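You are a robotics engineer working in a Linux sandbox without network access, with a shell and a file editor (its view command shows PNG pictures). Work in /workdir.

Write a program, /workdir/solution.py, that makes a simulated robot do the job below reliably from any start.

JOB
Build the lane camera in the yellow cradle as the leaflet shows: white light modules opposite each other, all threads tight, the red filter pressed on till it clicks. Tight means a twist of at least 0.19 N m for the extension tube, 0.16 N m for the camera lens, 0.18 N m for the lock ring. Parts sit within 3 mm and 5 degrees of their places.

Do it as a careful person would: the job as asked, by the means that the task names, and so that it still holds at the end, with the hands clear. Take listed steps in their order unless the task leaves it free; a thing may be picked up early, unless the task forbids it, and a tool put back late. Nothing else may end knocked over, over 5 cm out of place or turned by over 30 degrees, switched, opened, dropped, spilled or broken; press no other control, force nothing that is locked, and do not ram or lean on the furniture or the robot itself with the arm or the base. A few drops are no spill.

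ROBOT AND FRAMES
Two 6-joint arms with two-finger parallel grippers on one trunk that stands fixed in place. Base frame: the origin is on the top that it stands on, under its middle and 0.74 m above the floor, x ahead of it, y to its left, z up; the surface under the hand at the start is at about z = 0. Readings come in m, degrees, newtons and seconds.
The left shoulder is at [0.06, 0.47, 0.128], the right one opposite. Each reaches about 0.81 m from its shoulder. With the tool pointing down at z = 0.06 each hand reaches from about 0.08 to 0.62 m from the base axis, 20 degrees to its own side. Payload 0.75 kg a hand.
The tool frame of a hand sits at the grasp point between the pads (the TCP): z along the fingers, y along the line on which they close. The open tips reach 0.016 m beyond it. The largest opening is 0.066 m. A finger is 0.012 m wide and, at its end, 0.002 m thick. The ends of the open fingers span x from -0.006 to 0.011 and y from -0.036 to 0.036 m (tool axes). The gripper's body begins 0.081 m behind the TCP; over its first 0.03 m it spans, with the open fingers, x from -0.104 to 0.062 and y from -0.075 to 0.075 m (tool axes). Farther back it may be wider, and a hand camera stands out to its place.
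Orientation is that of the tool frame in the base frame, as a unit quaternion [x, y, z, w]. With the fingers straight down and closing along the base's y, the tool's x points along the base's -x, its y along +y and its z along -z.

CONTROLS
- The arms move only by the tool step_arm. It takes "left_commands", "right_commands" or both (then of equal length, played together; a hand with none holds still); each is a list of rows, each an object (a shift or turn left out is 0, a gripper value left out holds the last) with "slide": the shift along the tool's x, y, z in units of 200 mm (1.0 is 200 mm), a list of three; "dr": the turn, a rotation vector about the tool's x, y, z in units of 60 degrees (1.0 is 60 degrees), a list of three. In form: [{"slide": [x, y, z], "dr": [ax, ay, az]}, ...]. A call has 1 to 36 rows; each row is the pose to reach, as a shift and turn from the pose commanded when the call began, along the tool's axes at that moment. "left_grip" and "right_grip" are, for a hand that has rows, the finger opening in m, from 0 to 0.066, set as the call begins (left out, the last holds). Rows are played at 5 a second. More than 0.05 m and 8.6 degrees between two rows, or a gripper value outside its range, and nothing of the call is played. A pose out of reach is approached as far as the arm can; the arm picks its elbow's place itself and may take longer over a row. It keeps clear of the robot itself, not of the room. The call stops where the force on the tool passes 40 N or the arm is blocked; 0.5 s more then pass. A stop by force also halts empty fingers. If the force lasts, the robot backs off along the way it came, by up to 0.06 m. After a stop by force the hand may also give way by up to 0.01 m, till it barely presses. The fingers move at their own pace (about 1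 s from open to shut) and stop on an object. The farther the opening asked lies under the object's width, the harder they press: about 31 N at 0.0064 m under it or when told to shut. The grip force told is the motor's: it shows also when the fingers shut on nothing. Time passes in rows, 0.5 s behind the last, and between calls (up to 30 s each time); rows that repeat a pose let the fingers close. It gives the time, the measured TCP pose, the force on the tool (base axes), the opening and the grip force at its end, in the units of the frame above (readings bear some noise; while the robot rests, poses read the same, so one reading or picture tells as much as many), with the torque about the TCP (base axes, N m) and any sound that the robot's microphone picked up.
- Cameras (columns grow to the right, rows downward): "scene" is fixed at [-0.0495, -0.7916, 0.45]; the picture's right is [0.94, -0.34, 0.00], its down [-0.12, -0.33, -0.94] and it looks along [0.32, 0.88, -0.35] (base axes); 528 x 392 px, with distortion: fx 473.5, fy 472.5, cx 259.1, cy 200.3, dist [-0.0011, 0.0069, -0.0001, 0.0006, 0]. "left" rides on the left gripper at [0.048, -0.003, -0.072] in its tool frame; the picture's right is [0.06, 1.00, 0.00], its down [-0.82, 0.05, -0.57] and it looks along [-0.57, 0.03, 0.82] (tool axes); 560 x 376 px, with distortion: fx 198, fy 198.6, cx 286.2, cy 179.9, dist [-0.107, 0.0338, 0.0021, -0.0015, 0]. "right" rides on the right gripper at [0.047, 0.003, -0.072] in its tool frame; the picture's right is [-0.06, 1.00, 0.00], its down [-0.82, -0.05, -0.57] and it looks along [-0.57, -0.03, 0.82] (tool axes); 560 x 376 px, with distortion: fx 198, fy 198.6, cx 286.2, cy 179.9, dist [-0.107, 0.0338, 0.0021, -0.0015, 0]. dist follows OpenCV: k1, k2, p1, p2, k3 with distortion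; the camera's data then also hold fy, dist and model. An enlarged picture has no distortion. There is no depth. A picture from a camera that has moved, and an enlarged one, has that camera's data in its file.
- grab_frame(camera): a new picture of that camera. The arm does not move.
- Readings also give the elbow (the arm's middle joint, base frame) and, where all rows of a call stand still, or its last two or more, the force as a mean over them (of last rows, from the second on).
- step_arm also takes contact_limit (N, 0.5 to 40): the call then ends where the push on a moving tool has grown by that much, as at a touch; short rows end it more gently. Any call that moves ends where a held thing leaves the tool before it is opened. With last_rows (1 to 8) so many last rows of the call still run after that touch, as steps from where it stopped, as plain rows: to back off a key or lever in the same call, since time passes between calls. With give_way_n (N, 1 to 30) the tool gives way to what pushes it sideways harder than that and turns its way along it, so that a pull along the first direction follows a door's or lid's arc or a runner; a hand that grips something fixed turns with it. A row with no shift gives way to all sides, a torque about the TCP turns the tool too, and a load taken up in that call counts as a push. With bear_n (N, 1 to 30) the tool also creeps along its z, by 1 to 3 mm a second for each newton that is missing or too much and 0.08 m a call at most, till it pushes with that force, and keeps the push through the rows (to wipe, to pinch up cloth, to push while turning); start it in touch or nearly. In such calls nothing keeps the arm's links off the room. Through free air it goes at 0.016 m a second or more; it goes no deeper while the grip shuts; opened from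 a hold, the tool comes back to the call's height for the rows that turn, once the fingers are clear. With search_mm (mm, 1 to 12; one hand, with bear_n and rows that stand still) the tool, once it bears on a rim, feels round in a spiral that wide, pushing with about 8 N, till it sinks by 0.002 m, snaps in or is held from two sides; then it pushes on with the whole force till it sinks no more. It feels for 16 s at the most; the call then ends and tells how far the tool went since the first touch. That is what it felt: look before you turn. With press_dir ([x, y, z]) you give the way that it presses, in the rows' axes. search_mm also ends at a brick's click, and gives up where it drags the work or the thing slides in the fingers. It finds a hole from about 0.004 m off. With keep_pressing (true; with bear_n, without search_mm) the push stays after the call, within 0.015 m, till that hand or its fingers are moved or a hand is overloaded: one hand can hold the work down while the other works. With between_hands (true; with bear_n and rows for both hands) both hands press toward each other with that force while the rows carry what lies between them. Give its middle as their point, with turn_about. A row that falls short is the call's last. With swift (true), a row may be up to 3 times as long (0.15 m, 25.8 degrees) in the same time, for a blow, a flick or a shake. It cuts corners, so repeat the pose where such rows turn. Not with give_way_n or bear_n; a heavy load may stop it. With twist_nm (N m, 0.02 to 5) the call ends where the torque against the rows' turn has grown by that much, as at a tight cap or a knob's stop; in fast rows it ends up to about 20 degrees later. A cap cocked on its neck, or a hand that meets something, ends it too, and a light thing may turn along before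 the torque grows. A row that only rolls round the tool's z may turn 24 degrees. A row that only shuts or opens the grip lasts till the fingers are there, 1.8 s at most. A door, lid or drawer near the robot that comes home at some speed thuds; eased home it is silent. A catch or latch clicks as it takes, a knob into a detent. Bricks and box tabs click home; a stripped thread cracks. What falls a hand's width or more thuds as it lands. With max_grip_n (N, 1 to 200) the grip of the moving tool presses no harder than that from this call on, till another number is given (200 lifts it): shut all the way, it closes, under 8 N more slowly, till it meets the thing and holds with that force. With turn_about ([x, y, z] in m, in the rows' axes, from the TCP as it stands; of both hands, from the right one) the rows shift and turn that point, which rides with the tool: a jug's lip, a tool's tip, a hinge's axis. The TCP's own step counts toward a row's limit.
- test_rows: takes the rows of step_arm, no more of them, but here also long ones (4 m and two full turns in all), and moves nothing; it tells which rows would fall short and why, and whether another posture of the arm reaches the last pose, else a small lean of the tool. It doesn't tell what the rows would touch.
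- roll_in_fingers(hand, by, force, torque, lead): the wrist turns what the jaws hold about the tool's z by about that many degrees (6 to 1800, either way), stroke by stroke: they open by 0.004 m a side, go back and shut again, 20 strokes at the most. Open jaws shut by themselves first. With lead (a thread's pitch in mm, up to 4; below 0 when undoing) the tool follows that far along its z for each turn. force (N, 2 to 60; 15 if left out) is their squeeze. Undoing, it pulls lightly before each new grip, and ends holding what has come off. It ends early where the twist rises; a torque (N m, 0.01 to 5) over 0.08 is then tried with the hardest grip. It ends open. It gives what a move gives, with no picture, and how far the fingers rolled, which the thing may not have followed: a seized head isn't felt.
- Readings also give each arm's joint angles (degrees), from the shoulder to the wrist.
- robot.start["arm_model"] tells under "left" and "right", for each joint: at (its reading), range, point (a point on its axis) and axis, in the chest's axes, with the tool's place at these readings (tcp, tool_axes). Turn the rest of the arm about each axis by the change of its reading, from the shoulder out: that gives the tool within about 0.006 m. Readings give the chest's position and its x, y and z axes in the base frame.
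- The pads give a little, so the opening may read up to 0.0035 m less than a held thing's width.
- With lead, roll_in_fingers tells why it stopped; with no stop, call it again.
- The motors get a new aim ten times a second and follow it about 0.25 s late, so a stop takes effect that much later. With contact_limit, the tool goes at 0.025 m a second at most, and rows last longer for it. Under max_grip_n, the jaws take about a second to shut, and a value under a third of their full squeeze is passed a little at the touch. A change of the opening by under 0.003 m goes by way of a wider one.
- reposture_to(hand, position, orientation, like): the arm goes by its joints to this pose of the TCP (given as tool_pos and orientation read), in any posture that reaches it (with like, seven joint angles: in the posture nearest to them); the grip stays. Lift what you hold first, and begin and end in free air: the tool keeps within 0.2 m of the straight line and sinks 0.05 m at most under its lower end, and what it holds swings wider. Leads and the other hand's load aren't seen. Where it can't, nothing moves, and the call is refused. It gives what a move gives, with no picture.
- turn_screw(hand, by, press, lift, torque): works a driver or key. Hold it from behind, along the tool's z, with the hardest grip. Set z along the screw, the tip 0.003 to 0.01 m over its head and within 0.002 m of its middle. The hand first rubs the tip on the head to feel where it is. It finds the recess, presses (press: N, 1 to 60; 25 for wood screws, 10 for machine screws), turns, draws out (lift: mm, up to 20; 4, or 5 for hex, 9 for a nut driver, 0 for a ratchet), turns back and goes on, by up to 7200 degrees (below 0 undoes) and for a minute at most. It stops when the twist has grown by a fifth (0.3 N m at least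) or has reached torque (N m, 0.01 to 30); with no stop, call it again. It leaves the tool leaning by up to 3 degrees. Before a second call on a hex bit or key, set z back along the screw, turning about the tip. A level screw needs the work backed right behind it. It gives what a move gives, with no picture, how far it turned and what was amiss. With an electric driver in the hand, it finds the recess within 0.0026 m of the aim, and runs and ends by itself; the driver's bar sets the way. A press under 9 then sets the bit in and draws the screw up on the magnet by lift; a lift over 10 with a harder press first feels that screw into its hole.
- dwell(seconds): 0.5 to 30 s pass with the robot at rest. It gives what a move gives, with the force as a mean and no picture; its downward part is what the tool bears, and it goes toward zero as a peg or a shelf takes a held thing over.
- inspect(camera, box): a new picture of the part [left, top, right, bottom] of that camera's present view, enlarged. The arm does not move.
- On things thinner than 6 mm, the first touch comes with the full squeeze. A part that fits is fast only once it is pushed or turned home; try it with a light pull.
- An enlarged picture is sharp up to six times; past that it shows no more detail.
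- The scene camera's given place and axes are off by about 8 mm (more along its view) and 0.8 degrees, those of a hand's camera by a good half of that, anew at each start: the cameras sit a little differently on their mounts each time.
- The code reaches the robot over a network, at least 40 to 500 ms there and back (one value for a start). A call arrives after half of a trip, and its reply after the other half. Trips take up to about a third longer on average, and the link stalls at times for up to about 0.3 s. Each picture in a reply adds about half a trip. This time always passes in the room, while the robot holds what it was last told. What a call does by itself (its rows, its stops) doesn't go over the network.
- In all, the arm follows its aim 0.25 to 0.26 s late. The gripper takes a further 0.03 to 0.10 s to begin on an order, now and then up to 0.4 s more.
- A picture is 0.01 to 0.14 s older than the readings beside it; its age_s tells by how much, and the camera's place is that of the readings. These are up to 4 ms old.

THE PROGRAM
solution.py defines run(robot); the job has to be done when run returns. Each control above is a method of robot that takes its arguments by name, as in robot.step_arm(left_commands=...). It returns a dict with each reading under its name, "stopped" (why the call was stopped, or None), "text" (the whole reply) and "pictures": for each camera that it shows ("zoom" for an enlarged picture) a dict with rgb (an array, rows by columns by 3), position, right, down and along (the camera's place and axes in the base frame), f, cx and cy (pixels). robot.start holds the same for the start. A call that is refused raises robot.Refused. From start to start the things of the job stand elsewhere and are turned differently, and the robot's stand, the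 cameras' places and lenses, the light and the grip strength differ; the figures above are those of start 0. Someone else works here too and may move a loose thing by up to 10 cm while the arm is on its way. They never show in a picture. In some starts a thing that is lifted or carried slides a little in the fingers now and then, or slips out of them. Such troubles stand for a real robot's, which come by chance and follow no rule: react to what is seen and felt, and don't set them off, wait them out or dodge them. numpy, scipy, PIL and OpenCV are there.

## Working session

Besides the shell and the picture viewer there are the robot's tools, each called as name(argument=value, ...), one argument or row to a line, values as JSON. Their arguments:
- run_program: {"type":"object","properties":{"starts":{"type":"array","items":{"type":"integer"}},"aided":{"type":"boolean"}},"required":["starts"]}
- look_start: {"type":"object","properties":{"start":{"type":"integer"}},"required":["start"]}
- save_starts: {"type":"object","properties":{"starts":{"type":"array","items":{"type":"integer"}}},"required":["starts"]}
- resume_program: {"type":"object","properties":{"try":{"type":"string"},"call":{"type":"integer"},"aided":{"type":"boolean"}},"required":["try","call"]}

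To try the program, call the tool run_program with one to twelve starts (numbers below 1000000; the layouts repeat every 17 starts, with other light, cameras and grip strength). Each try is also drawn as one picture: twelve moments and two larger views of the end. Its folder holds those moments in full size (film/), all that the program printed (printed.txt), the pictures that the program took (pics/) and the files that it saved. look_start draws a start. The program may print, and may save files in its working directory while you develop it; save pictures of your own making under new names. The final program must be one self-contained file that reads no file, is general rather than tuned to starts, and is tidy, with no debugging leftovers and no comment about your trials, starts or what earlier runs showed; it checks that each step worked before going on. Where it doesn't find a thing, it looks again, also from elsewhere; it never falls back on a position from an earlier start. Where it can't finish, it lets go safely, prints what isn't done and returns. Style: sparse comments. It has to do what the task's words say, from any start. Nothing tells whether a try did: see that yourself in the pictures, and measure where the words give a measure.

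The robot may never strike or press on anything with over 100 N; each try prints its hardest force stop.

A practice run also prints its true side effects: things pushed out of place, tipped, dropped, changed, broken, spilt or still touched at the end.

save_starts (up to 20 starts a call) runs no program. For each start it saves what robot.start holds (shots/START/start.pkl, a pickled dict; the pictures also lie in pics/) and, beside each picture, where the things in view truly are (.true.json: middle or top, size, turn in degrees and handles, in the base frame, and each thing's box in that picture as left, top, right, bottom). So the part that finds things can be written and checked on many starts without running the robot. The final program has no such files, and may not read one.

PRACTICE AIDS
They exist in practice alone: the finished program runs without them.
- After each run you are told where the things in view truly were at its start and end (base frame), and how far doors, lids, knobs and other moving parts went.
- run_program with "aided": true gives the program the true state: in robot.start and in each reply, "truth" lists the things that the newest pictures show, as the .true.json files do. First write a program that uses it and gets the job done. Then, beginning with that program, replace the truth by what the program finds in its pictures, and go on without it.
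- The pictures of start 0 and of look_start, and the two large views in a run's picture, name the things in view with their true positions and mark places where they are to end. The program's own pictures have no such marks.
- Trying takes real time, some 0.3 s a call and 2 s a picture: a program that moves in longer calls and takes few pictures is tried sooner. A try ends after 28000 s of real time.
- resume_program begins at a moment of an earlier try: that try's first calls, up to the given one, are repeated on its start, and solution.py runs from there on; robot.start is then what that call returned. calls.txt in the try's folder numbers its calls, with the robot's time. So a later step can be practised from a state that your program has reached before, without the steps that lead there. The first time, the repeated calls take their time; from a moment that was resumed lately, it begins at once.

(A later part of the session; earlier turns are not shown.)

```bash
cd /workdir; wc -l src/*.py; cat src/a_vision.py
```

```text
  358 src/a_vision.py
   45 src/b_kin.py
  106 src/c_parts.py
  124 src/d_world.py
  222 src/e_arm.py
  148 src/f_plan.py
  190 src/g_spot.py
  156 src/h_bench.py
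  157 src/i_hands.py
  254 src/j_job.py
 1760 total
from collections import namedtuple
from contextlib import suppress
from functools import lru_cache

import cv2
import numpy as np
from scipy import ndimage
from scipy.spatial.distance import cdist
from scipy.spatial.transform import Rotation as Rot

MM = 1e-3
UP = np.array([0.0, 0.0, 1.0])
SEEN = 0.45  # the share of a shape's edges that a picture has to show


def unit(v):
    return v / np.maximum(np.linalg.norm(v, axis=-1, keepdims=True), 1e-12)


def wrap(a, period=2 * np.pi):
    return (a + period / 2) % period - period / 2


def expm(w):
    return cv2.Rodrigues(np.asarray(w, float))[0]


def logm(R):
    return Rot.from_matrix(R).as_rotvec()


def rotz(a):
    return expm([0, 0, a])


def align(a, b):
    """The least rotation that takes the unit vector a to b."""
    axis = np.cross(a, b)
    return expm(unit(axis) * np.arctan2(np.linalg.norm(axis), a @ b))


def bearing(v):
    return np.arctan2(v[1], v[0])


def frame(p=(0, 0, 0), R=None):
    T = np.eye(4)
    T[:3, 3] = p
    if R is not None:
        T[:3, :3] = R
    return T


def inv(T):
    return frame(-T[:3, :3].T @ T[:3, 3], T[:3, :3].T)


def apply(T, X):
    return X @ T[:3, :3].T + T[:3, 3]


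def nudge(T, d):
    """Shift a pose by d[:3] and turn it by d[3:] about its own origin, in the outer axes."""
    return frame(T[:3, 3] + d[:3], expm(d[3:]) @ T[:3, :3])


def diff(A, B):
    return np.r_[A[:3, 3] - B[:3, 3], logm(A[:3, :3] @ B[:3, :3].T)]


class View:
    """A picture with its lens; T is the camera's pose in the frame that is worked in."""

    def __init__(self, pic):
        self.rgb = pic['rgb']
        self.h, self.w = self.rgb.shape[:2]
        self.f = np.array([pic['f'], pic.get('fy', pic['f'])])
        self.c = np.array([pic['cx'], pic['cy']])
        self.dist = np.array(pic.get('dist', np.zeros(5)), float)
        axes = np.array([pic['right'], pic['down'], pic['along']]).T
        self.read = frame(pic['position'], Rot.from_matrix(axes).as_matrix())
        self.T = self.read.copy()
        self.img = cv2.GaussianBlur(np.sqrt(self.rgb.astype(np.float32) + 8), (0, 0), 0.7)
        self.clear, self.fields = np.ones((self.h, self.w), bool), {}
        self.tool, self.jaws = np.eye(4), 0.0

    def project(self, X):
        c = (X - self.T[:3, 3]) @ self.T[:3, :3]
        z = np.maximum(c[..., 2], 1e-3)
        x, y = c[..., 0] / z, c[..., 1] / z
        k1, k2, p1, p2, _ = self.dist
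        if k1:
            r2 = np.minimum(x * x + y * y, 9)
            g = 1 + k1 * r2 + k2 * r2 * r2
            x, y = (x * g + 2 * p1 * x * y + p2 * (r2 + 2 * x * x), y * g + p1 * (r2 + 2 * y * y) + 2 * p2 * x * y)
        return np.stack([x, y], -1) * self.f + self.c

    def rays(self, uv):
        uv = np.asarray(uv, float)
        K = np.array([[self.f[0], 0, self.c[0]], [0, self.f[1], self.c[1]], [0, 0, 1]])
        stop = (cv2.TERM_CRITERIA_COUNT, 30, 0)
        n = cv2.undistortPointsIter(uv.reshape(-1, 1, 2), K, self.dist, None, None, stop).reshape(-1, 2)
        return (unit(np.c_[n, np.ones(len(n))]) @ self.T[:3, :3].T).reshape(uv.shape[:-1] + (3,))

    def on_plane(self, uv, z):
        d = self.rays(uv)
        return self.T[:3, 3] + d * ((z - self.T[2, 3]) / np.minimum(d[..., 2:], -1e-3))

    def sees(self, uv, X=None):
        """Which pixels are in the picture and off the fingers; these don't hide points X that lie between them."""
        between = X is not None and np.abs(apply(inv(self.T @ self.tool), X)[:, 1]) < self.jaws / 2 - 3 * MM
        return ((uv > 2) & (uv < [self.w - 3, self.h - 3])).all(-1) & (self.at(self.clear, uv) | between)

    def at(self, img, uv):
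        return img[np.clip(uv[..., 1] + 0.5, 0, self.h - 1).astype(int), np.clip(uv[..., 0] + 0.5, 0, self.w - 1).astype(int)]

    def hull(self, X, grow=0):
        """The pixels within the outline of the points X, grown by so many pixels."""
        mask = np.zeros((self.h, self.w), np.uint8)
        if ((X - self.T[:3, 3]) @ self.T[:3, 2]).min() > 0.005:
            corners = cv2.convexHull(np.round(self.project(X)).clip(-5000, 5000).astype(np.int32))
            cv2.fillConvexPoly(mask, corners, 1)
            cv2.polylines(mask, [corners], True, 1, 2 * int(grow) + 1)
        return mask > 0

    def sample(self, img, uv):
        flat = uv.reshape(-1, 2).astype(np.float32)
        n = len(flat)
        flat = np.pad(flat, ((0, -n % 256), (0, 0))).reshape(-1, 256, 2)
        out = cv2.remap(img, flat, None, cv2.INTER_LINEAR, borderMode=cv2.BORDER_REPLICATE)
        return out.reshape((-1,) + img.shape[2:])[:n].reshape(uv.shape[:-1] + img.shape[2:])

    def scale(self, X):
        """Pixels for each metre at X."""
        return self.f[0] / max((X - self.T[:3, 3]) @ self.T[:3, 2], 0.02)


class Shape:
    """A part as the edges that show on it and the solids that hide them; sizes are given in mm."""

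    def __init__(self, fold=0, dark=False):
        self.fold, self.dark = fold, dark  # fold is how often it repeats in a turn; 0 if it is round
        self.points, self.tangents = np.zeros((0, 3)), np.zeros((0, 3))
        self.sides, self.tubes, self.boxes, self.glass = [], [], [], []

    def _add(self, points, tangents):
        self.points = np.vstack([self.points, points * MM])
        self.tangents = np.vstack([self.tangents, tangents])
        self.middle = (self.points.min(0) + self.points.max(0)) / 2
        self.radius = np.linalg.norm(self.points - self.middle, axis=1).max()
        return self

    def circle(self, r, z, at=(0, 0), n=60):
        a = (np.arange(n) + 0.5) * 2 * np.pi / n
        c, s = np.cos(a), np.sin(a)
        return self._add(np.c_[at[0] + r * c, at[1] + r * s, np.full(n, z)], np.c_[-s, c, 0 * a])

    def line(self, a, b, n=16):
        a, b = np.array(a, float), np.array(b, float)
        t = np.linspace(0.1, 0.9, n)[:, None]
        return self._add(a + t * (b - a), np.tile(unit(b - a), (n, 1)))

    def rect(self, hx, hy, z, n=16):
        c = [(hx, hy, z), (-hx, hy, z), (-hx, -hy, z), (hx, -hy, z)]
        for i in range(4):
            self.line(c[i - 1], c[i], n)
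        return self

    def tube(self, r_in, r_out, z0, z1, side=0):
        self.tubes.append(np.array([r_in, r_out, z0, z1]) * MM)
        if side:
            self.sides.append((r_out * MM, z0 * MM, z1 * MM, side))
        return self

    def box(self, lo, hi):
        self.boxes.append(np.array([lo, hi]) * MM)
        return self

    def pane(self, r, z0, z1):
        self.glass.append(np.array([0, r, z0, z1]) * MM)
        return self

    def distance(self, P):
        """How far the points P lie outside the part, taken as having no holes."""
        rho, z = np.hypot(P[:, 0], P[:, 1]), P[:, 2]
        gaps = [np.c_[rho - r, np.maximum(z0 - z, z - z1)] for _, r, z0, z1 in self.tubes + self.glass]
        gaps += [np.maximum(lo - P, P - hi) for lo, hi in self.boxes]
        return np.min([np.linalg.norm(np.maximum(g, 0), axis=1) + np.minimum(g.max(1), 0) for g in gaps], axis=0)

    def outline(self, eye):
        """Edge points and tangents for a camera at eye, in the part's frame."""
        P, D = [self.points], [self.tangents]
        rho = np.hypot(eye[0], eye[1])
        for r, z0, z1, n in self.sides:
            for sign in (1, -1):
                a = bearing(eye) + sign * np.arccos(min(r / max(rho, 1e-6), 1))
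                P.append(np.c_[np.full(n, r * np.cos(a)), np.full(n, r * np.sin(a)),
                               z0 + (z1 - z0) * np.linspace(0.12, 0.88, n)])
                D.append(np.tile(sign * UP, (n, 1)))
        return np.vstack(P), np.vstack(D)

    def hides(self, P, eye, slack=0.25 * MM):
        """Which of the points P lie behind this part as seen from eye."""
        d = eye - P
        d = np.where(np.abs(d) < 1e-9, 1e-9, d)
        hit = np.zeros(len(P), bool)
        a, b, c = (d[:, :2] ** 2).sum(1), (P[:, :2] * d[:, :2]).sum(1), (P[:, :2] ** 2).sum(1)
        for r_in, r_out, z0, z1 in self.tubes:
            ta, tb = (z0 + slack - P[:, 2]) / d[:, 2], (z1 - slack - P[:, 2]) / d[:, 2]
            t0, t1 = np.maximum(np.minimum(ta, tb), 0), np.minimum(np.maximum(ta, tb), 1)
            tm = np.clip(-b / a, t0, np.maximum(t0, t1))
            near = a * tm * tm + 2 * b * tm + c
            far = np.maximum(a * t0 * t0 + 2 * b * t0, a * t1 * t1 + 2 * b * t1) + c
            hit |= (t1 > t0) & (near < (r_out - slack) ** 2) & (far > (r_in + slack if r_in else 0) ** 2)
        for lo, hi in self.boxes:
            ta, tb = (lo + slack - P) / d, (hi - slack - P) / d
            hit |= np.minimum(np.maximum(ta, tb).min(1), 1) > np.maximum(np.minimum(ta, tb).max(1), 0)
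        return hit


def visible_edges(view, shape, T, others=()):
    """The edges that the view should show: points, pixels, pixel normals, and which get lighter along the normal."""
    eye = view.T[:3, 3]
    local = apply(inv(T), eye)
    P, D = shape.outline(local)
    ok = ~shape.hides(P, local)
    X = apply(T, P)
    for other, To in others:
        back = inv(To)
        ok &= ~other.hides(apply(back, X), apply(back, eye), -0.7 * MM)
    uv = view.project(X)
    t = view.project(X + D @ T[:3, :3].T * 1e-4) - uv
    ok &= view.sees(uv, X) & ((X - eye) @ view.T[:3, 2] > 0.02)
    return X[ok], uv[ok], unit(t[ok])[:, ::-1] * [-1, 1], shape.dark & (np.flatnonzero(ok) >= len(shape.points))


def find_edges(view, uv, normals, rising, reach):
    """Offset along each normal to the likeliest edge within reach pixels, and its weight."""
    n = int(np.ceil(reach)) + 2
    s = np.arange(-n, n + 1.0)
    along = normals[:, ::-1] * [1, -1]
    at = uv[:, None, None] + s[:, None, None] * normals[:, None, None] \
        + np.array([-1.5, 0, 1.5])[:, None] * along[:, None, None]
    colour = view.sample(view.img, at).mean(2)
    step = colour[:, 2:] - colour[:, :-2]
    g = np.linalg.norm(step, axis=-1) * ~(rising[:, None] & (step.sum(-1) < 0))
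    mid = g[:, 1:-1]
    worth = np.where((mid >= g[:, :-2]) & (mid >= g[:, 2:]), mid / (mid + 1.2), 0) * np.exp(-(s[2:-2] / reach) ** 2)
    k = worth.argmax(1)
    i = np.arange(len(uv))
    lo, peak, hi = g[i, k], g[i, k + 1], g[i, k + 2]
    offset = s[2:-2][k] + np.clip(0.5 * (lo - hi) / np.minimum(lo - 2 * peak + hi, -1e-6), -0.5, 0.5)
    return offset, np.where(worth[i, k] > 0, np.clip((peak - 0.2) / 0.6, 0, 1), 0)


def edge_rows(view, X, uv, normals, pivot):
    """How the edge offsets change when the points shift and turn about pivot."""
    J = np.stack([((view.project(X + e * 1e-4) - uv) * normals).sum(1) * 1e4 for e in np.eye(3)], 1)
    return np.c_[J, np.cross(X - pivot, J)]


def edge_field(view, shrink):
    """Edge direction (as a doubled angle) times edge strength, at a reduced size."""
    if shrink not in view.fields:
        img = cv2.resize(view.img, None, fx=shrink, fy=shrink, interpolation=cv2.INTER_AREA)
        gx, gy = (cv2.Sobel(img, cv2.CV_32F, *d, ksize=3, scale=0.25) for d in ((1, 0), (0, 1)))
        xx, yy, xy = (gx * gx).sum(2), (gy * gy).sum(2), (gx * gy).sum(2)
        field = np.dstack([xx - yy, 2 * xy]) / (xx + yy + 0.8 ** 2)[..., None]
        view.fields[shrink] = cv2.GaussianBlur(field, (0, 0), 0.6)
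    return view.fields[shrink]


def search(view, shape, poses, radius, others=(), grain=MM, within=None):
    """The score of the pose that matches best after a level shift within radius, and that shifted pose."""
    scale = view.scale(apply(poses[0], shape.middle))
    shrink = min(1.0, max(round(1 / (scale * grain), 2), 0.05))
    n = int(radius * scale * shrink) + 1
    field = edge_field(view, shrink)
    if within is not None:
        small = cv2.resize(within.astype(np.uint8) * 255, field.shape[1::-1], interpolation=cv2.INTER_AREA)
        field = field * (cv2.dilate(small, np.ones((5, 5))) > 0)[..., None]
    field = cv2.copyMakeBorder(field, n, n, n, n, cv2.BORDER_CONSTANT)
    best, move = (-1.0, poses[0]), np.zeros(2)
    for T in poses:
        _, uv, normals, _ = visible_edges(view, shape, T, others)
        if len(uv) < 20:
            continue
        px = np.round((uv + 0.5) * shrink - 0.5).astype(int).clip(0, np.array(field.shape[1::-1]) - 2 * n - 1)
        lo, hi = px.min(0), px.max(0) + 1
        stencil = np.zeros((hi[1] - lo[1], hi[0] - lo[0], 2), np.float32)
        doubled = np.c_[normals[:, 0] ** 2 - normals[:, 1] ** 2, 2 * normals[:, 0] * normals[:, 1]]
        np.add.at(stencil, (px[:, 1] - lo[1], px[:, 0] - lo[0]), doubled / len(uv))
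        scores = cv2.matchTemplate(field[lo[1]:hi[1] + 2 * n, lo[0]:hi[0] + 2 * n], stencil, cv2.TM_CCORR)
        _, score, _, at = cv2.minMaxLoc(scores)
        if score > best[0]:
            best, move = (score, T), (np.array(at) - n) / shrink
    middle = apply(best[1], shape.middle)
    return best[0], frame(view.on_plane(view.project(middle) + move, middle[2]) - middle) @ best[1]


def turned(shape, T, w):
    """T turned about the shape's middle by the rotation vector w."""
    middle = apply(T, shape.middle)
    return frame(middle, expm(w)) @ frame(-middle) @ T


def edge_terms(view, shape, T, reach, others=()):
    """Normal equations of the edge fit for a nudge of T, and the share of edges that are met."""
    X, uv, normals, rising = visible_edges(view, shape, T, others)
    if len(X) < 12:
        return np.zeros((6, 6)), np.zeros(6), 0.0
    scale = view.scale(X.mean(0))
    span = max(reach * scale, 2.0)
    offset, weight = find_edges(view, uv, normals, rising, span)
    noise = np.hypot(0.3, 0.15 * MM * scale)
    met = np.mean(weight * np.exp(-0.5 * (offset / (2 * noise)) ** 2))
    weight = weight / (1 + (offset / (0.4 * span)) ** 2) ** 2 / noise ** 2 * min(1.0, 40 / len(X))
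    J = edge_rows(view, X, uv, normals, T[:3, 3])
    return J.T @ (J * weight[:, None]), J.T @ (weight * offset), met


def fit(view, shape, T, prior, S, others=(), grain=MM):
    """Refine T on the picture's edges, held to prior with covariance S. Gives pose, information and match."""
    W = np.linalg.inv(S)
    for reach in np.r_[np.geomspace(2 * grain, MM, 3 + int(grain / MM)), np.array([0.7, 0.7, 0.5, 0.5, 0.5]) * MM]:
        H, g, met = edge_terms(view, shape, T, reach, others)
        T = nudge(T, np.linalg.solve(H + W, g + W @ diff(prior, T)))
    return T, H, met


def locate(view, shape, T, S, others=()):
    """Fit a shape whose expected pose T has covariance S, searching first if that is wide."""
    if len(visible_edges(view, shape, T, others)[0]) < 20:
        return T, np.zeros((6, 6)), 0.0
    middle, size = apply(T, shape.middle), shape.radius
    G = np.c_[np.eye(3), np.cross(middle - T[:3, 3], np.eye(3))]
    sight = middle - view.T[:3, 3]
    ray, C = unit(sight), G @ S @ G.T
    across = np.eye(3) - np.outer(ray, ray)
    wide = np.sqrt(np.linalg.eigvalsh(across @ C @ across)[-1])
    if wide < 0.8 * MM:
        return fit(view, shape, T, T, S, others)
    grain = max(MM, size / 40) if wide > 5 * MM else MM

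    def steps(sigma, step, most):
        n = min(int(2.5 * sigma / step), most)
        return np.arange(-n, n + 1) * step
    axis = T[:3, 2] if shape.fold else np.linalg.eigh(across_axis(T, S))[1][:, -1]
    poses = [turned(shape, frame(sight * k) @ T, axis * a)
             for k in steps(np.sqrt(ray @ C @ ray) / np.linalg.norm(sight), grain / size, 3)
             for a in steps(np.sqrt(axis @ S[3:, 3:] @ axis), 1.5 * grain / size, 10)]
    return fit(view, shape, search(view, shape, poses, 3.5 * wide + MM, others, grain)[1], T, S, others, grain)


def across_axis(T, S):
    """The covariance of the turns that tip the axis of T."""
    across = np.eye(3) - np.outer(T[:3, 2], T[:3, 2])
    return across @ S[3:, 3:] @ across
```

```bash
cd /workdir; cat src/b_kin.py src/c_parts.py src/d_world.py
```

```text
class Chain:
    """Kinematics of one arm from the robot's own arm model."""
    USED = [0, 1, 3, 4, 5, 6]

    def __init__(self, start, side):
        m = start['arm_model'][side]
        chest = frame(start['chest position'], np.array(start['chest axes']).T)
        self.at = np.radians(m['at'])[self.USED]
        self.range = np.radians(m['range'])[self.USED]
        self.point = apply(chest, np.array(m['point'])[self.USED])
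        self.axis = unit(np.array(m['axis'])[self.USED] @ chest[:3, :3].T)
        self.tool = chest @ frame(m['tcp'], Rot.from_matrix(np.array(m['tool_axes']).T).as_matrix())

    def forward(self, q):
        """Tool pose, and a point and the direction of each joint's axis."""
        T, points, axes = np.eye(4), np.zeros((6, 3)), np.zeros((6, 3))
        for i in range(6):
            points[i], axes[i] = apply(T, self.point[i]), T[:3, :3] @ self.axis[i]
            R = expm(self.axis[i] * (q[i] - self.at[i]))
            T = T @ frame(self.point[i] - R @ self.point[i], R)
        return T @ self.tool, points, axes

    def jacobian(self, q):
        T, points, axes = self.forward(q)
        return T, np.vstack([np.cross(axes, T[:3, 3] - points).T, axes.T])

    def inverse(self, goal, q):
        """Joint angles near q that reach goal, and the miss that remains."""
        weight = np.array([1, 1, 1, 0.2, 0.2, 0.2])
        for _ in range(40):
            T, J = self.jacobian(q)
            e = diff(goal, T) * weight
            if np.linalg.norm(e) < 1e-6:
                break
            J = J * weight[:, None]
            dq = J.T @ np.linalg.solve(J @ J.T + 1e-5 * np.eye(6), e)
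            q = np.clip(q + dq * min(1, 0.4 / np.abs(dq).max()), self.range[:, 0], self.range[:, 1])
        return q, np.linalg.norm(e)


def down(p, yaw, pitch=0.0):
    """Tool pose at p, fingers down, its camera looking towards yaw; pitch tips the fingers that way."""
    return frame(p, rotz(yaw) @ expm([0, -pitch, 0]) @ np.diag([-1.0, 1.0, -1.0]))


def cradle_shape():
    s = Shape(2).rect(45, 60, 8, 24).rect(32, 32, 28.2).rect(32, 32, 8).rect(22.8, 22.8, 8)
    for x in (-1, 1):
        for y in (-1, 1):
            s.circle(4.9, 9.2, (33.1 * x, 49.3 * y), 16).line([32 * x, 32 * y, 8], [32 * x, 32 * y, 28], 6)
    for lo, hi in (([-32, -32], [-23, 32]), ([23, -32], [32, 32]), ([-32, -32], [32, -23]), ([-32, 23], [32, 32])):
        s.box(lo + [0], hi + [27])
    return s.box([-45, -60, 0], [45, 60, 8])


def body_shape():
    s = Shape(4).rect(22, 22, 46.2).rect(22, 22, 0).circle(17.4, 52).circle(13.05, 52).circle(17.4, 46.2)
    for x in (-22, 22):
        for y in (-22, 22):
            s.line([x, y, 0], [x, y, 46], 10)
    return s.box([-22, -22, 0], [22, 22, 46.2]).tube(13, 17.4, 46, 52)


POCKETS = [(38.65 * np.cos(k * np.pi / 3), 38.65 * np.sin(k * np.pi / 3)) for k in range(6)]


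def housing_shape():
    s = Shape(6).circle(54, 13.7, n=100).circle(54, 0, n=100).circle(22.9, 28).circle(15.55, 28).circle(22.9, 13.7)
    for at in POCKETS:
        s.circle(10.4, 13.7, at, 30)
    return s.tube(15.5, 54, 0, 13.7).tube(15.5, 22.9, 0, 28)


def module_shape():
    return Shape().circle(10, 19.1).circle(7.8, 20.1).circle(4.8, 20.3).circle(10, 0).tube(0, 10, 0, 19.2, 10)


def holder_shape(hx, hy, z, r, holes):
    s = Shape(2).rect(hx, hy, z, 40).box([-hx, -hy, 0], [hx, hy, z])
    for at in holes:
        s.circle(r, z, at, 20)
    return s


SHAPES = {
    'module holder': holder_shape(44, 70, 9, 11.5, [(x, y) for x in (-25, 25) for y in (-50, 0, 50)]),
    'optics holder': holder_shape(32, 108, 10, 14, [(0, -74), (0, 0), (0, 74)]),
    'cradle': cradle_shape(),
    'body': body_shape(),
    'tube': Shape().circle(16.9, 23).circle(13.9, 23).circle(10.25, 17.4).circle(17, 5.2)
    .tube(13.9, 16.9, 5.2, 23, 6).tube(10.25, 17, 5.2, 17.4),
    'lens': Shape(dark=True).circle(15.05, 88).circle(11.1, 88).circle(15, 82.3).circle(21, 29.4).circle(21, 7.8)
    .circle(20, 18.2).circle(20, 20.5).circle(12.5, 0).tube(0, 15, 31, 88, 24).tube(0, 21, 7.8, 17.4, 6)
    .tube(0, 21, 20.5, 29.4, 6).tube(0, 20, 5.5, 31).tube(0, 12.5, 0, 5.5),
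    'housing': housing_shape(),
    'red': module_shape(),
    'white': module_shape(),
    'cover': Shape().circle(54, 3.5, n=100).circle(50.5, 3.5, n=100).circle(23.9, 15).circle(16.4, 15)
    .circle(23.9, 3.5).circle(16.4, 0).tube(16.4, 23.9, 0, 15).pane(54, 0, 3.5),
    'ring': Shape().circle(21.85, 13).circle(15.7, 13).circle(15.8, 0).circle(22, 0).tube(15.8, 22, 0, 13, 5),
    'filter': Shape().circle(15.7, 17).circle(12.5, 15.9).circle(16, 5.5).tube(0, 16, 5.5, 15.8, 5),
}

# Sizes in mm: height; the finger tips' height over the foot, half the width held there, and the height that is held
# when the part lies; the part that it goes on, its foot's height on that one, how far it slides home, how much of that
# it has to be screwed or pressed, and its play.
Part = namedtuple('Part', 'name height tips half waist base seat entry fast play')
PARTS = {
    'body': Part('camera body', 52, 28, 22, 28, 'cradle', 8, 20.2, 0, 0.5),
    'tube': Part('extension tube', 23, 9, 17, 13, 'body', 47.3, 4.9, 2.4, 0.15),
    'lens': Part('camera lens', 88, 10, 21, 26, 'tube', 17.7, 5.3, 2.4, 0.15),
    'housing': Part('ring light housing', 28, 16.5, 22.9, 20, 'lens', 31, 57, 0, 0.3),
    'white': Part('white light module', 22.5, 12.5, 10, 12, 'housing', 5, 8.7, 0, 0.3),
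    'red': Part('red light module', 22.5, 12.5, 10, 12, 'housing', 5, 8.7, 0, 0.3),
    'cover': Part('window cover', 15, 6, 23.9, 9, 'lens', 59, 29, 0, 0.7),
    'ring': Part('lock ring', 13, 3.5, 22, 6.5, 'lens', 74, 14, 2.4, 0.3),
    'filter': Part('red filter', 17, 8, 16, 11, 'lens', 82.5, 5.5, 2, 0.2),
}
ORDER = ['body', 'tube', 'lens', 'housing'] + 2 * ['white'] + 4 * ['red'] + ['cover', 'ring', 'filter']
COLOURS = ('white', 'red')
TIGHT = {'tube': 0.19, 'lens': 0.16, 'ring': 0.18}
THREAD = np.radians(1080)


def finger_edges(width):
    """The straight edges of both fingers, in the tool's frame."""
    s = Shape()
    for side in (-1, 1):
        near, far, up = np.array([[7.85, -0.05, 15.6], [-1.2, -0.1, 15.5], [-12.4, 3.0, -15]]) + [0, width * 500, 0]
        s.line(near * [1, side, 1], far * [1, side, 1], 12).line(far * [1, side, 1], up * [1, side, 1], 24)
    return s


def finger_hull(width, side, steps=2):
    """Points round one finger, from its tip to its root."""
    tip = np.array([[x, y, 15.6] for x in (-1.2, 3.3, 7.9) for y in (0, 1.5)])
    root = np.array([[x, y, -45] for x in (-24, 3, 30) for y in (3, 24)])
    t = np.linspace(0, 1, steps)[:, None, None]
    return (((tip + t * (root - tip)).reshape(-1, 3) + [0, width * 500, 0]) * [1, side, 1]) * MM


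@lru_cache
def hand_cloud(width):
    """Points on the gripper in the tool's frame, and the room that each one needs."""
    fingers = np.vstack([finger_hull(width, side, 9) for side in (-1, 1)])
    blocks = [((-22, 0, 22), np.linspace(-75, 75, 7), (-70, -95)), ((45, 66), (-14, 14), (-66, -92)),
              ((-108, -70, -35), (-26, 0, 26), (-97, -140)), ((-32, 32), (-32, 32), (-120, -160, -200))]
    body = np.array([(x, y, z) for xs, ys, zs in blocks for x in xs for y in ys for z in zs]) * MM
    return np.vstack([fingers, body]), np.r_[1 * MM + (0.0156 - fingers[:, 2]) * 0.06, np.full(len(body), 9 * MM)]


def lever(r):
    """Carries a shift and turn over to a point that lies r away on the same body."""
    A = np.eye(6)
    A[:3, 3:] = np.cross(r, np.eye(3))
    return A


def both(R):
    return np.kron(np.eye(2), R)


def spread(mm, degrees):
    """Six standard deviations from those of the shift and of the turn."""
    return np.r_[np.broadcast_to(mm, 3) * MM, np.radians(np.broadcast_to(degrees, 3))]


class Item:
    """A thing on the bench. Its pose is kept in the frame of the hand or the part that holds it, if any."""

    def __init__(self, kind, world):
        self.kind, self.shape, self.world = kind, SHAPES[kind], world
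        self.span = world.allot(spread(1, 1))
        self.local, self.holder, self.lost = np.eye(4), None, True

    def pose(self):
        return self.local if self.holder is None else self.holder.pose() @ self.local

    T = property(pose)

    @property
    def p(self):
        return self.T[:3, 3]

    @property
    def fitted(self):
        return isinstance(self.holder, Item)

    def points(self):
        return apply(self.T, self.shape.points)

    def rows(self):
        """How the pose in the base frame depends on the state."""
        A = np.zeros((6, len(self.world.P)))
        if self.holder is None:
            A[:, self.span] = np.eye(6)
            return A
        base = self.holder.pose()
        A[:, self.span] = both(base[:3, :3])
        return A + lever(self.p - base[:3, 3]) @ self.holder.rows()


class World:
    """One Kalman filter over the errors of both arms, the poses of all things and the sizes they seem to have."""
    MODEL_ERROR = np.diag(spread((0.12, 0.12, 0.2), 0.3) ** 2)

    def __init__(self):
        self.P = np.zeros((0, 0))
        self.arms, self.sizes = [], dict.fromkeys(SHAPES, 0.0)
        self.allot(np.full(len(SHAPES), 0.008))
        self.items = [Item(kind, self) for kind in ['cradle', 'module holder', 'optics holder'] + ORDER]

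    def allot(self, sigma):
        n = len(self.P)
        self.P = np.pad(self.P, (0, len(sigma)))
        self.P[n:, n:] = np.diag(np.square(sigma))
        return slice(n, len(self.P))

    def known(self):
        return [item for item in self.items if not item.lost]

    def near(self, p, without=None):
        return [(o.shape, o.T) for o in self.known() if o is not without and np.linalg.norm(o.p - p) < 0.17]

    def assign(self, item, T, sigma, rows=None, holder=None):
        """Give the item a new pose, whose error is rows times the state's error plus sigma."""
        rows = np.zeros((6, len(self.P))) if rows is None else rows
        cross = rows @ self.P
        own = cross @ rows.T + np.diag(np.square(sigma))
        self.P[item.span], self.P[:, item.span] = cross, cross.T
        self.P[item.span, item.span] = own
        item.local, item.holder, item.lost = T, holder, False

    def loosen(self, item, sigma):
        self.P[item.span, item.span] += np.diag(np.square(sigma))

    def correct(self, A, S, H, change):
        """Take in a fit that moved the quantity A x (covariance S) by change, with information H."""
        gain = self.P @ A.T
        dx = gain @ np.linalg.solve(S, change)
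        self.P -= gain @ np.linalg.solve(np.eye(len(S)) + H @ S, H) @ gain.T
        self.P = (self.P + self.P.T) / 2
        for kind, d in zip(SHAPES, dx):
            self.sizes[kind] += d
        for arm in self.arms:
            arm.errors += dx[arm.span]
        for item in self.items:
            item.local = nudge(item.local, dx[item.span])

    def doubt(self, arm, view, T, rows):
        """How the pose T, as the arm's camera sees it, depends on the state, and its covariance."""
        sight = T[:3, 3] - view.T[:3, 3]
        A = rows - lever(sight) @ arm.camera_rows()
        depth = np.r_[0.003 * sight, 0, 0, 0]
        return A, A @ self.P @ A.T + self.MODEL_ERROR + np.outer(depth, depth)

    def measure(self, arm, view, shape, T, rows, others=(), need=SEEN, start=None):
        """Find a shape expected at T in the arm's picture and learn from it. Gives the match."""
        A, S = self.doubt(arm, view, T, rows)
        found, H, met = locate(view, shape, T, S, others) if start is None else fit(view, shape, start, T, S, others)
        change = diff(found, T)
        if change @ np.linalg.solve(S, change) > 45:
            return min(met, need - 0.01)
        if met >= need:
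            self.correct(A, S, H, change)
            view.T = arm.camera()
        return met

    def see(self, arm, view, item, start=None, need=SEEN):
        sight, rows = item.p - view.T[:3, 3], item.rows()
        rows[:3, list(SHAPES).index(item.kind)] = sight
        T = frame(sight * self.sizes[item.kind]) @ item.T
        return self.measure(arm, view, item.shape, T, rows, self.near(item.p, item), need, start)
```

```bash
cd /workdir; cat src/e_arm.py src/f_plan.py
```

```text
class Retry(Exception):
    """Something is not as it should be; the step has to be begun again."""


class Impossible(Exception):
    """The job can't be taken any further."""


class Arm:
    """One arm, steered by where its tool is believed to be rather than by where it reads."""
    FRICTION = np.radians([0.08, 0.45, 0.33, 0.15, 0.17, 0.15])
    WANDER = spread(0.9, 0.2)
    # Joint offsets, the stand, the camera's mount, and what the rest does not explain nearby.
    PRIOR = np.r_[np.radians([1.2, 1.2, 1.2, 2.2, 1.5, 1.5]), spread(3, 0.6), spread((4, 4, 5), 0.5), WANDER]

    def __init__(self, robot, side, world):
        self.robot, self.side, self.world = robot, side, world
        self.chain = Chain(robot.start, side)
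        self.shoulder = self.chain.point[1]
        self.whole = View(robot.start['pictures'][side])
        self.nominal_mount = inv(self.chain.tool) @ self.whole.read
        self.errors, self.span = np.zeros(24), world.allot(self.PRIOR)
        self.q, self.pictured, self.lean = self.chain.at, self.chain.at, np.zeros(6)
        self.held = None
        self.note(robot.start)
        world.arms.append(self)

    def stand(self):
        return nudge(frame(self.shoulder), self.errors[6:12]) @ frame(-self.shoulder)

    def pose(self, q=None):
        T = self.chain.forward((self.q if q is None else q) + self.errors[:6])[0]
        return nudge(self.stand() @ T, self.errors[18:])

    def mount(self):
        return nudge(self.nominal_mount, self.errors[12:18])

    def camera(self):
        return self.pose() @ self.mount()

    def rows(self):
        T, J = self.chain.jacobian(self.q + self.errors[:6])
        A = np.zeros((6, len(self.world.P)))
        A[:, self.span] = np.c_[J, lever(T[:3, 3] - self.shoulder), np.zeros((6, 6)), np.eye(6)]
        return A

    def camera_rows(self):
        R = self.pose()[:3, :3]
        A = lever(R @ self.mount()[:3, 3]) @ self.rows()
        A[:, self.span.start + 12:self.span.start + 18] = both(R)
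        return A

    def solve(self, T, q=None):
        """Joint readings at which the tool truly stands at T, and the miss that remains."""
        goal = inv(self.stand()) @ nudge(T, -self.errors[18:])
        q, miss = self.chain.inverse(goal, (self.q if q is None else q) + self.errors[:6])
        return q - self.errors[:6], miss

    def note(self, reply):
        read = frame(reply[self.side + '_tool_pos'], Rot.from_quat(reply[self.side + '_orientation']).as_matrix())
        self.q = self.chain.inverse(read, np.radians(reply[self.side + '_joint angles'])[Chain.USED])[0]
        self.width = reply[self.side + '_width']
        self.reply, self.skew = reply, None
        return reply

    def picture(self, box=None):
        if box is None:
            view = View(self.robot.grab_frame(camera=self.side)['pictures'][self.side])
        else:
            view = View(self.robot.inspect(camera=self.side, box=[int(b) for b in box])['pictures']['zoom'])
        read = view.read @ inv(self.nominal_mount)
        if self.skew is None:
            self.skew = frame(self.reply[self.side + '_tool_pos'] - read[:3, 3])
        self.q = self.chain.inverse(self.skew @ read, self.q)[0]
        keep = np.exp(-np.linalg.norm((self.q - self.pictured) * [1, 1, 1, 0.6, 0.6, 0.4]))
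        near, P = slice(self.span.start + 18, self.span.stop), self.world.P
        P[near] *= keep
        P[:, near] *= keep
        P[near, near] += (1 - keep ** 2) * np.diag(self.WANDER ** 2)
        self.errors[18:] *= keep
        self.pictured = self.q
        view.T = self.camera()
        return view

    def guess(self, T):
        """The starting posture, swung and rolled towards the tool pose T."""
        def bearings(pose):
            wrist = apply(pose, np.array([0, 0, -0.2])) - self.shoulder
            return np.array([np.arctan2(wrist[1], wrist[0]), np.arctan2(-pose[0, 1], pose[1, 1])])
        swing, yaw = wrap(bearings(T) - bearings(self.chain.tool))
        q = self.chain.at.copy()
        q[0] += swing * np.sign(self.chain.axis[0, 2])
        q[5] = wrap(q[5] + (yaw - swing) * np.sign(self.chain.axis[5, 2]))
        return q

    def posture(self, T, bend=15):
        """The natural joint readings for the tool pose T, or None if it is out of reach or bends the wrist too little."""
        if self.stretch(T) > 0.62:
            return None
        q, miss = self.solve(T, self.guess(T))
        room = np.minimum(q - self.chain.range[:, 0], self.chain.range[:, 1] - q)
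        return q if miss < 1e-4 and room.min() > np.radians(5) and q[4] > np.radians(bend) else None

    def reaches(self, T):
        return self.stretch(T) < 0.602 and self.posture(T, 0) is not None

    def stretch(self, T):
        return np.linalg.norm(apply(T, np.array([0, 0, -0.2])) - self.shoulder)

    def rows_for(self, path, lean):
        back = inv(self.chain.forward(self.q + self.lean * self.FRICTION)[0])
        steps = [back @ self.chain.forward(q + s * self.FRICTION)[0] for q, s in zip(path, lean)]
        return [{'slide': (d[:3, 3] / 0.2).tolist(), 'dr': (logm(d[:3, :3]) / np.radians(60)).tolist()} for d in steps]

    def play(self, path, grip=None, **options):
        """Pass through the joint positions in path, leading each joint by its friction."""
        lean, anchor, leans = self.lean, self.q, []
        for q in path:
            moved = np.abs(q - anchor) > self.FRICTION + np.radians(0.1)
            lean = np.where(moved, np.sign(q - anchor), lean)
            anchor = np.where(moved | ((q - anchor) * lean > 0), q, anchor)
            leans.append(lean)
        if grip is not None:
            options[self.side + '_grip'] = float(np.clip(grip, 0, 0.066))
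        rows, self.lean = self.rows_for(path, leans), lean
        return self.send(rows, **options)

    def send(self, rows, **options):
        """Play rows. Tells whether the touch or twist that was asked for ended them; any other mishap raises."""
        stopped = self.note(self.robot.step_arm(**{self.side + '_commands': rows}, **options))['stopped'] or ''
        if self.held and ('left the tool' in stopped or self.width < 0.008):
            item, self.held = self.held, None
            item.local, item.holder, item.lost = item.T, None, True
            raise Retry(f'the {PARTS[item.kind].name} has slipped out of the fingers')
        if stopped and 'asked' not in stopped:
            raise Retry(stopped)
        return bool(stopped)

    def roll(self, angle, step, **options):
        """Turn the tool about its own z, by about step for each row."""
        n = min(int(abs(angle) / step) + 1, 36)
        return self.send([{'dr': [0, 0, float(np.degrees(angle) / 60 * k / n)]} for k in range(1, n + 1)], **options)

    def spaced(self, corners, step):
        """Joint positions from the present one through the corners, at most step apart at the tool."""
        path = [self.q]
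        for q in corners:
            start = path[-1]
            turn = np.abs(q - start)
            size = max(np.linalg.norm(diff(self.pose(q), self.pose(start))[:3]) / step, turn[0] * 0.55 / step,
                       (turn[3] + abs(q[0] - start[0] - q[5] + start[5]) + abs((q - start)[[1, 2, 4]].sum())) / 0.125)
            path += list(np.linspace(start, q, int(size) + 2)[1:])
        return path[1:]

    def follow(self, path):
        for i in range(0, len(path), 36):
            self.play(path[i:i + 36])

    def shift(self, d, step=8 * MM, **options):
        """Move straight by d from where the tool stands."""
        here, path = self.pose(), [self.q]
        n = min(int(np.linalg.norm(d) / step) + 1, 36)
        for k in range(1, n + 1):
            path.append(self.solve(frame(np.multiply(d, k / n)) @ here, path[-1])[0])
        return self.play(path[1:], **options)

    def grip(self, width, rows=1, **options):
        return self.play([self.q] * rows, grip=width, **options)

    def sense(self):
        """The sign with which the last joint turns the tool about its z."""
        return np.sign(self.chain.axis[5] @ self.chain.tool[:3, 2])

    def settle(self, goal, within=0.6 * MM, tries=4, again=True):
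        """Come down on goal with every joint running the way it does in a descent, until it is met."""
        q = self.solve(goal)[0]
        up = self.solve(frame(0.006 * UP) @ goal, q)[0] - q
        up = np.where(up < 0, -1, 1) * np.maximum(np.abs(up), 3.2 * self.FRICTION)
        for k in range(tries):
            e, settled = diff(goal, self.pose()), k or not again
            if settled and np.hypot(*e[:2]) < within and abs(e[2]) < 2 * MM and np.hypot(*e[3:5]) < 0.015:
                break
            aim = q + 0.35 * (self.q - q) * (settled and np.linalg.norm(e[:3]) < 2 * MM)
            self.play(self.spaced([aim + up], 0.02) + [aim + up, aim + up / 2, aim])
        return diff(goal, self.pose())

    def look(self, points=None, margin=0.0):
        """A picture, enlarged round the points if any are given, with the fingers masked out."""
        box = None
        if points is not None:
            self.whole.T = self.camera()
            uv = self.whole.project(points)
            size = np.array([self.whole.w, self.whole.h])
            half = size / 2 * np.clip(((np.ptp(uv, axis=0) + 24 + 2 * margin * self.whole.scale(points.mean(0))) / size).max(), 1 / 5, 1)
            middle = np.clip((uv.min(0) + uv.max(0)) / 2, half, size - half)
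            box = np.r_[middle - half, middle + half] if half[0] < 0.4 * size[0] else None
        view = self.picture(box)
        view.tool, view.jaws = inv(self.mount()), self.width
        for side in (-1, 1):
            view.clear &= ~view.hull(apply(self.pose(), finger_hull(self.width, side, 5)), view.f[0] / 120 + 1)
        return view

    def find_fingers(self):
        """Learn where the camera sits on the hand from the finger edges at several openings."""
        shots = []
        for width in (0.055, 0.03, 0.012):
            self.grip(width, 2)
            shots.append((self.picture([180, 95, 392, 237]), finger_edges(self.width)))
        T, eye = self.pose(), self.camera()
        for view, _ in shots:
            view.T = eye
        S = self.world.doubt(self, shots[0][0], T, self.rows())[1]
        starts = [frame(k * (T - eye)[:3, 3]) @ T for k in np.arange(-0.24, 0.25, 0.03)]
        fits = [fit(*shots[0], search(*shots[0], [start], 0.016)[1], T, S)[0] for start in starts]
        seen = inv(eye) @ max(fits, key=lambda found: sum(search(*shot, [found], 0)[0] for shot in shots))
        met = []
        for view, edges in shots:
            view.T = self.camera()
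            met.append(self.world.measure(self, view, edges, self.pose(), self.rows(), start=view.T @ seen))
        return min(met)


def opening(kind):
    return min(2 * PARTS[kind].half * MM + 0.012, 0.066)


def upright(T):
    return T[2, 2] > 0.7


def hold_pose(kind, T, yaw, pitch):
    """The tool's pose round a part that rests at T; yaw is rounded to what the part allows."""
    part = PARTS[kind]
    if not upright(T):
        yaw += wrap(bearing(T[:3, 2]) - yaw, np.pi) if T[2, 2] > -0.7 else 0
        return down(apply(T, part.waist * MM * UP), yaw, pitch) @ frame([-0.003, 0, -0.0096])
    if kind == 'body':
        yaw += wrap(bearing(T[:3, 0]) - yaw, np.pi / 2)
    tool = down(apply(T, (part.tips + 4 + (kind not in COLOURS) * 4 * abs(np.sin(pitch))) * MM * UP), yaw, pitch)
    if T[2, 2] < np.cos(np.radians(3)):
        tool = frame(tool[:3, 3], align(UP, T[:3, 2]) @ tool[:3, :3])
    return tool @ frame([0 if kind in TIGHT and not pitch else -0.003, 0, -0.0116])


def carry_pose(local, foot, yaw, axis=UP):
    """The tool's pose, heading for yaw, that brings a part held at local to foot with its axis along axis."""
    R = down(foot, yaw)[:3, :3]
    R = expm(R[:, 1] * np.arctan2(np.cross(R @ local[:3, 2], axis) @ R[:, 1], (R @ local[:3, 2]) @ axis)) @ R
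    R = align(R @ local[:3, 2], axis) @ R
    return frame(foot - R @ local[:3, 3], R)


def headroom(kind, T):
    """How far the tool rises from its hold till the finger tips are well over the part."""
    part = PARTS[kind]
    return ((part.height - part.tips if upright(T) else part.half + 6) + 12) * MM


class Room:
    """What an arm has to keep clear of: placed shapes, and other things as distance functions."""

    def __init__(self, solids, fixed):
        self.solids, self.fixed = [(shape, inv(T)) for shape, T in solids], fixed
        self.middles = np.reshape([apply(T, shape.middle) for shape, T in solids], (-1, 3))
        self.radii = np.array([shape.radius for shape, _ in solids])

    def distance(self, X):
        return np.minimum(self.aside(X), X[:, 2])

    def aside(self, X):
        """Distance from everything but the bench's top."""
        d = cdist(self.middles, X) - self.radii[:, None]
        for k in np.flatnonzero(d.min(1) < 0.03):
            shape, back = self.solids[k]
            d[k] = shape.distance(apply(back, X))
        return np.vstack([d] + [f(X) for f in self.fixed]).min(0)

    def gap(self, arm, q, hand):
        """The least spare room round the hand (points and their needs) and the forearm."""
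        points, needs = hand
        joints = arm.chain.forward(q)[1]
        links = np.linspace(joints[2], joints[4], 7)[1:]
        return min((self.distance(apply(arm.pose(q), points)) - needs).min(), self.distance(links).min() - 0.045)


def trunk(X):
    """Distance from the robot's post and from the feet of its arms."""
    lean = np.maximum(X[:, 2] - 0.08, 0) * 0.3
    post = np.hypot(X[:, 0] + lean, X[:, 1]) - np.where(X[:, 2] < 0.11, 0.05, 0.035)
    foot = np.hypot(X[:, 0] - 0.06, np.abs(X[:, 1]) - 0.47)
    return np.min([post, np.maximum(foot - 0.08, X[:, 2] - 0.16), np.maximum(foot - 0.105, X[:, 2] - 0.025)], axis=0)


def laden(arm, width=None):
    """The hand's points together with those of what it holds."""
    points, needs = hand_cloud(arm.width if width is None else width)
    if arm.held is None:
        return points, needs
    load = apply(arm.held.local, arm.held.shape.points[::3])
    return np.vstack([points, load]), np.r_[needs, np.zeros(len(load))]


def raised(arm, q, z):
    """Joints that lift the tool to z, drawn in towards the shoulder where its reach demands."""
    T = arm.pose(q)
    if z <= T[2, 3]:
        return q
    T = frame((z - T[2, 3]) * UP) @ T
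    inward = unit((arm.shoulder - apply(T, np.array([0, 0, -0.2]))) * [1, 1, 0])
    while arm.stretch(T) > 0.6:
        T = frame(0.005 * inward) @ T
    return arm.solve(T, q)[0]


def route(arm, goal, room, low=0.0):
    """Joint positions that lead to goal by the lowest way with room to spare, and what it lacks."""
    hand = laden(arm)
    ends = [(arm.pose(q)[:3, 3], room.gap(arm, q, hand)) for q in (arm.q, goal)]
    low = max(low, min(p[2] for p, _ in ends))
    best = (np.inf, None)
    for tuck in (False, True):
        for z in np.arange(low, 0.31, 0.025):
            corners = [raised(arm, arm.q, z), raised(arm, goal, z), goal]
            if tuck:
                middle = (corners[0] + corners[1]) / 2
                T = arm.pose(middle)
                corners.insert(1, arm.solve(frame(-0.12 * unit((T[:3, 3] - arm.shoulder) * [1, 1, 0])) @ T, middle)[0])
            lack = 0.0
            for q in arm.spaced(corners, 0.015):
                here = arm.pose(q)[:3, 3]
                need = min([0.025] + [gap - MM + 0.25 * np.linalg.norm((here - p)[:2]) for p, gap in ends])
                lack = max(lack, need - room.gap(arm, q, hand))
                if lack >= best[0]:
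                    break
            if lack < best[0]:
                best = (lack, corners)
            if lack <= 0:
                return best[1], 0.0
    return best[1], best[0]


def cheapest(options):
    return min((o for o in options if o[0] < np.inf), key=lambda o: o[0], default=None)


def stance(arm, poses, kind, room, rise):
    """The cost and key of the best of the poses {key: T} to stand at with open fingers and rise from, or None."""
    points, needs = hand_cloud(opening(kind))
    upper, options = points[:, 2] < 0.008, []
    for key, T in poses.items():
        stretch = max(arm.stretch(T), arm.stretch(frame(rise * UP) @ T))
        if stretch < 0.602:
            options.append((0.15 * arm.guess(T)[5] ** 2 + 3 * (1 + T[2, 2]) + np.exp((stretch - 0.595) / 0.012), key))
    best = None
    for cost, key in sorted(options, key=lambda o: o[0]):
        if best and cost > best[0] - 0.1:
            break
        X = apply(poses[key], points)
        gaps = room.distance(X) - needs
        if gaps.min() < -MM or gaps[upper].min() < 0:
            continue
        over = room.distance(np.vstack([X[upper] + k * rise * UP for k in (0.5, 1)])) - np.tile(needs[upper], 2)
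        gap = min(gaps[upper].min(), over.min())
        cost += 3 * np.exp(-gap / 0.006)
        q = arm.posture(poses[key]) if gap > 0 and not (best and cost > best[0]) else None
        if q is not None and room.gap(arm, q, (points, needs)) >= -MM and arm.reaches(frame(rise * UP) @ poses[key]):
            best = cheapest([(cost + 2 * q[3] ** 2, key)] + [best] * bool(best))
    return best
```

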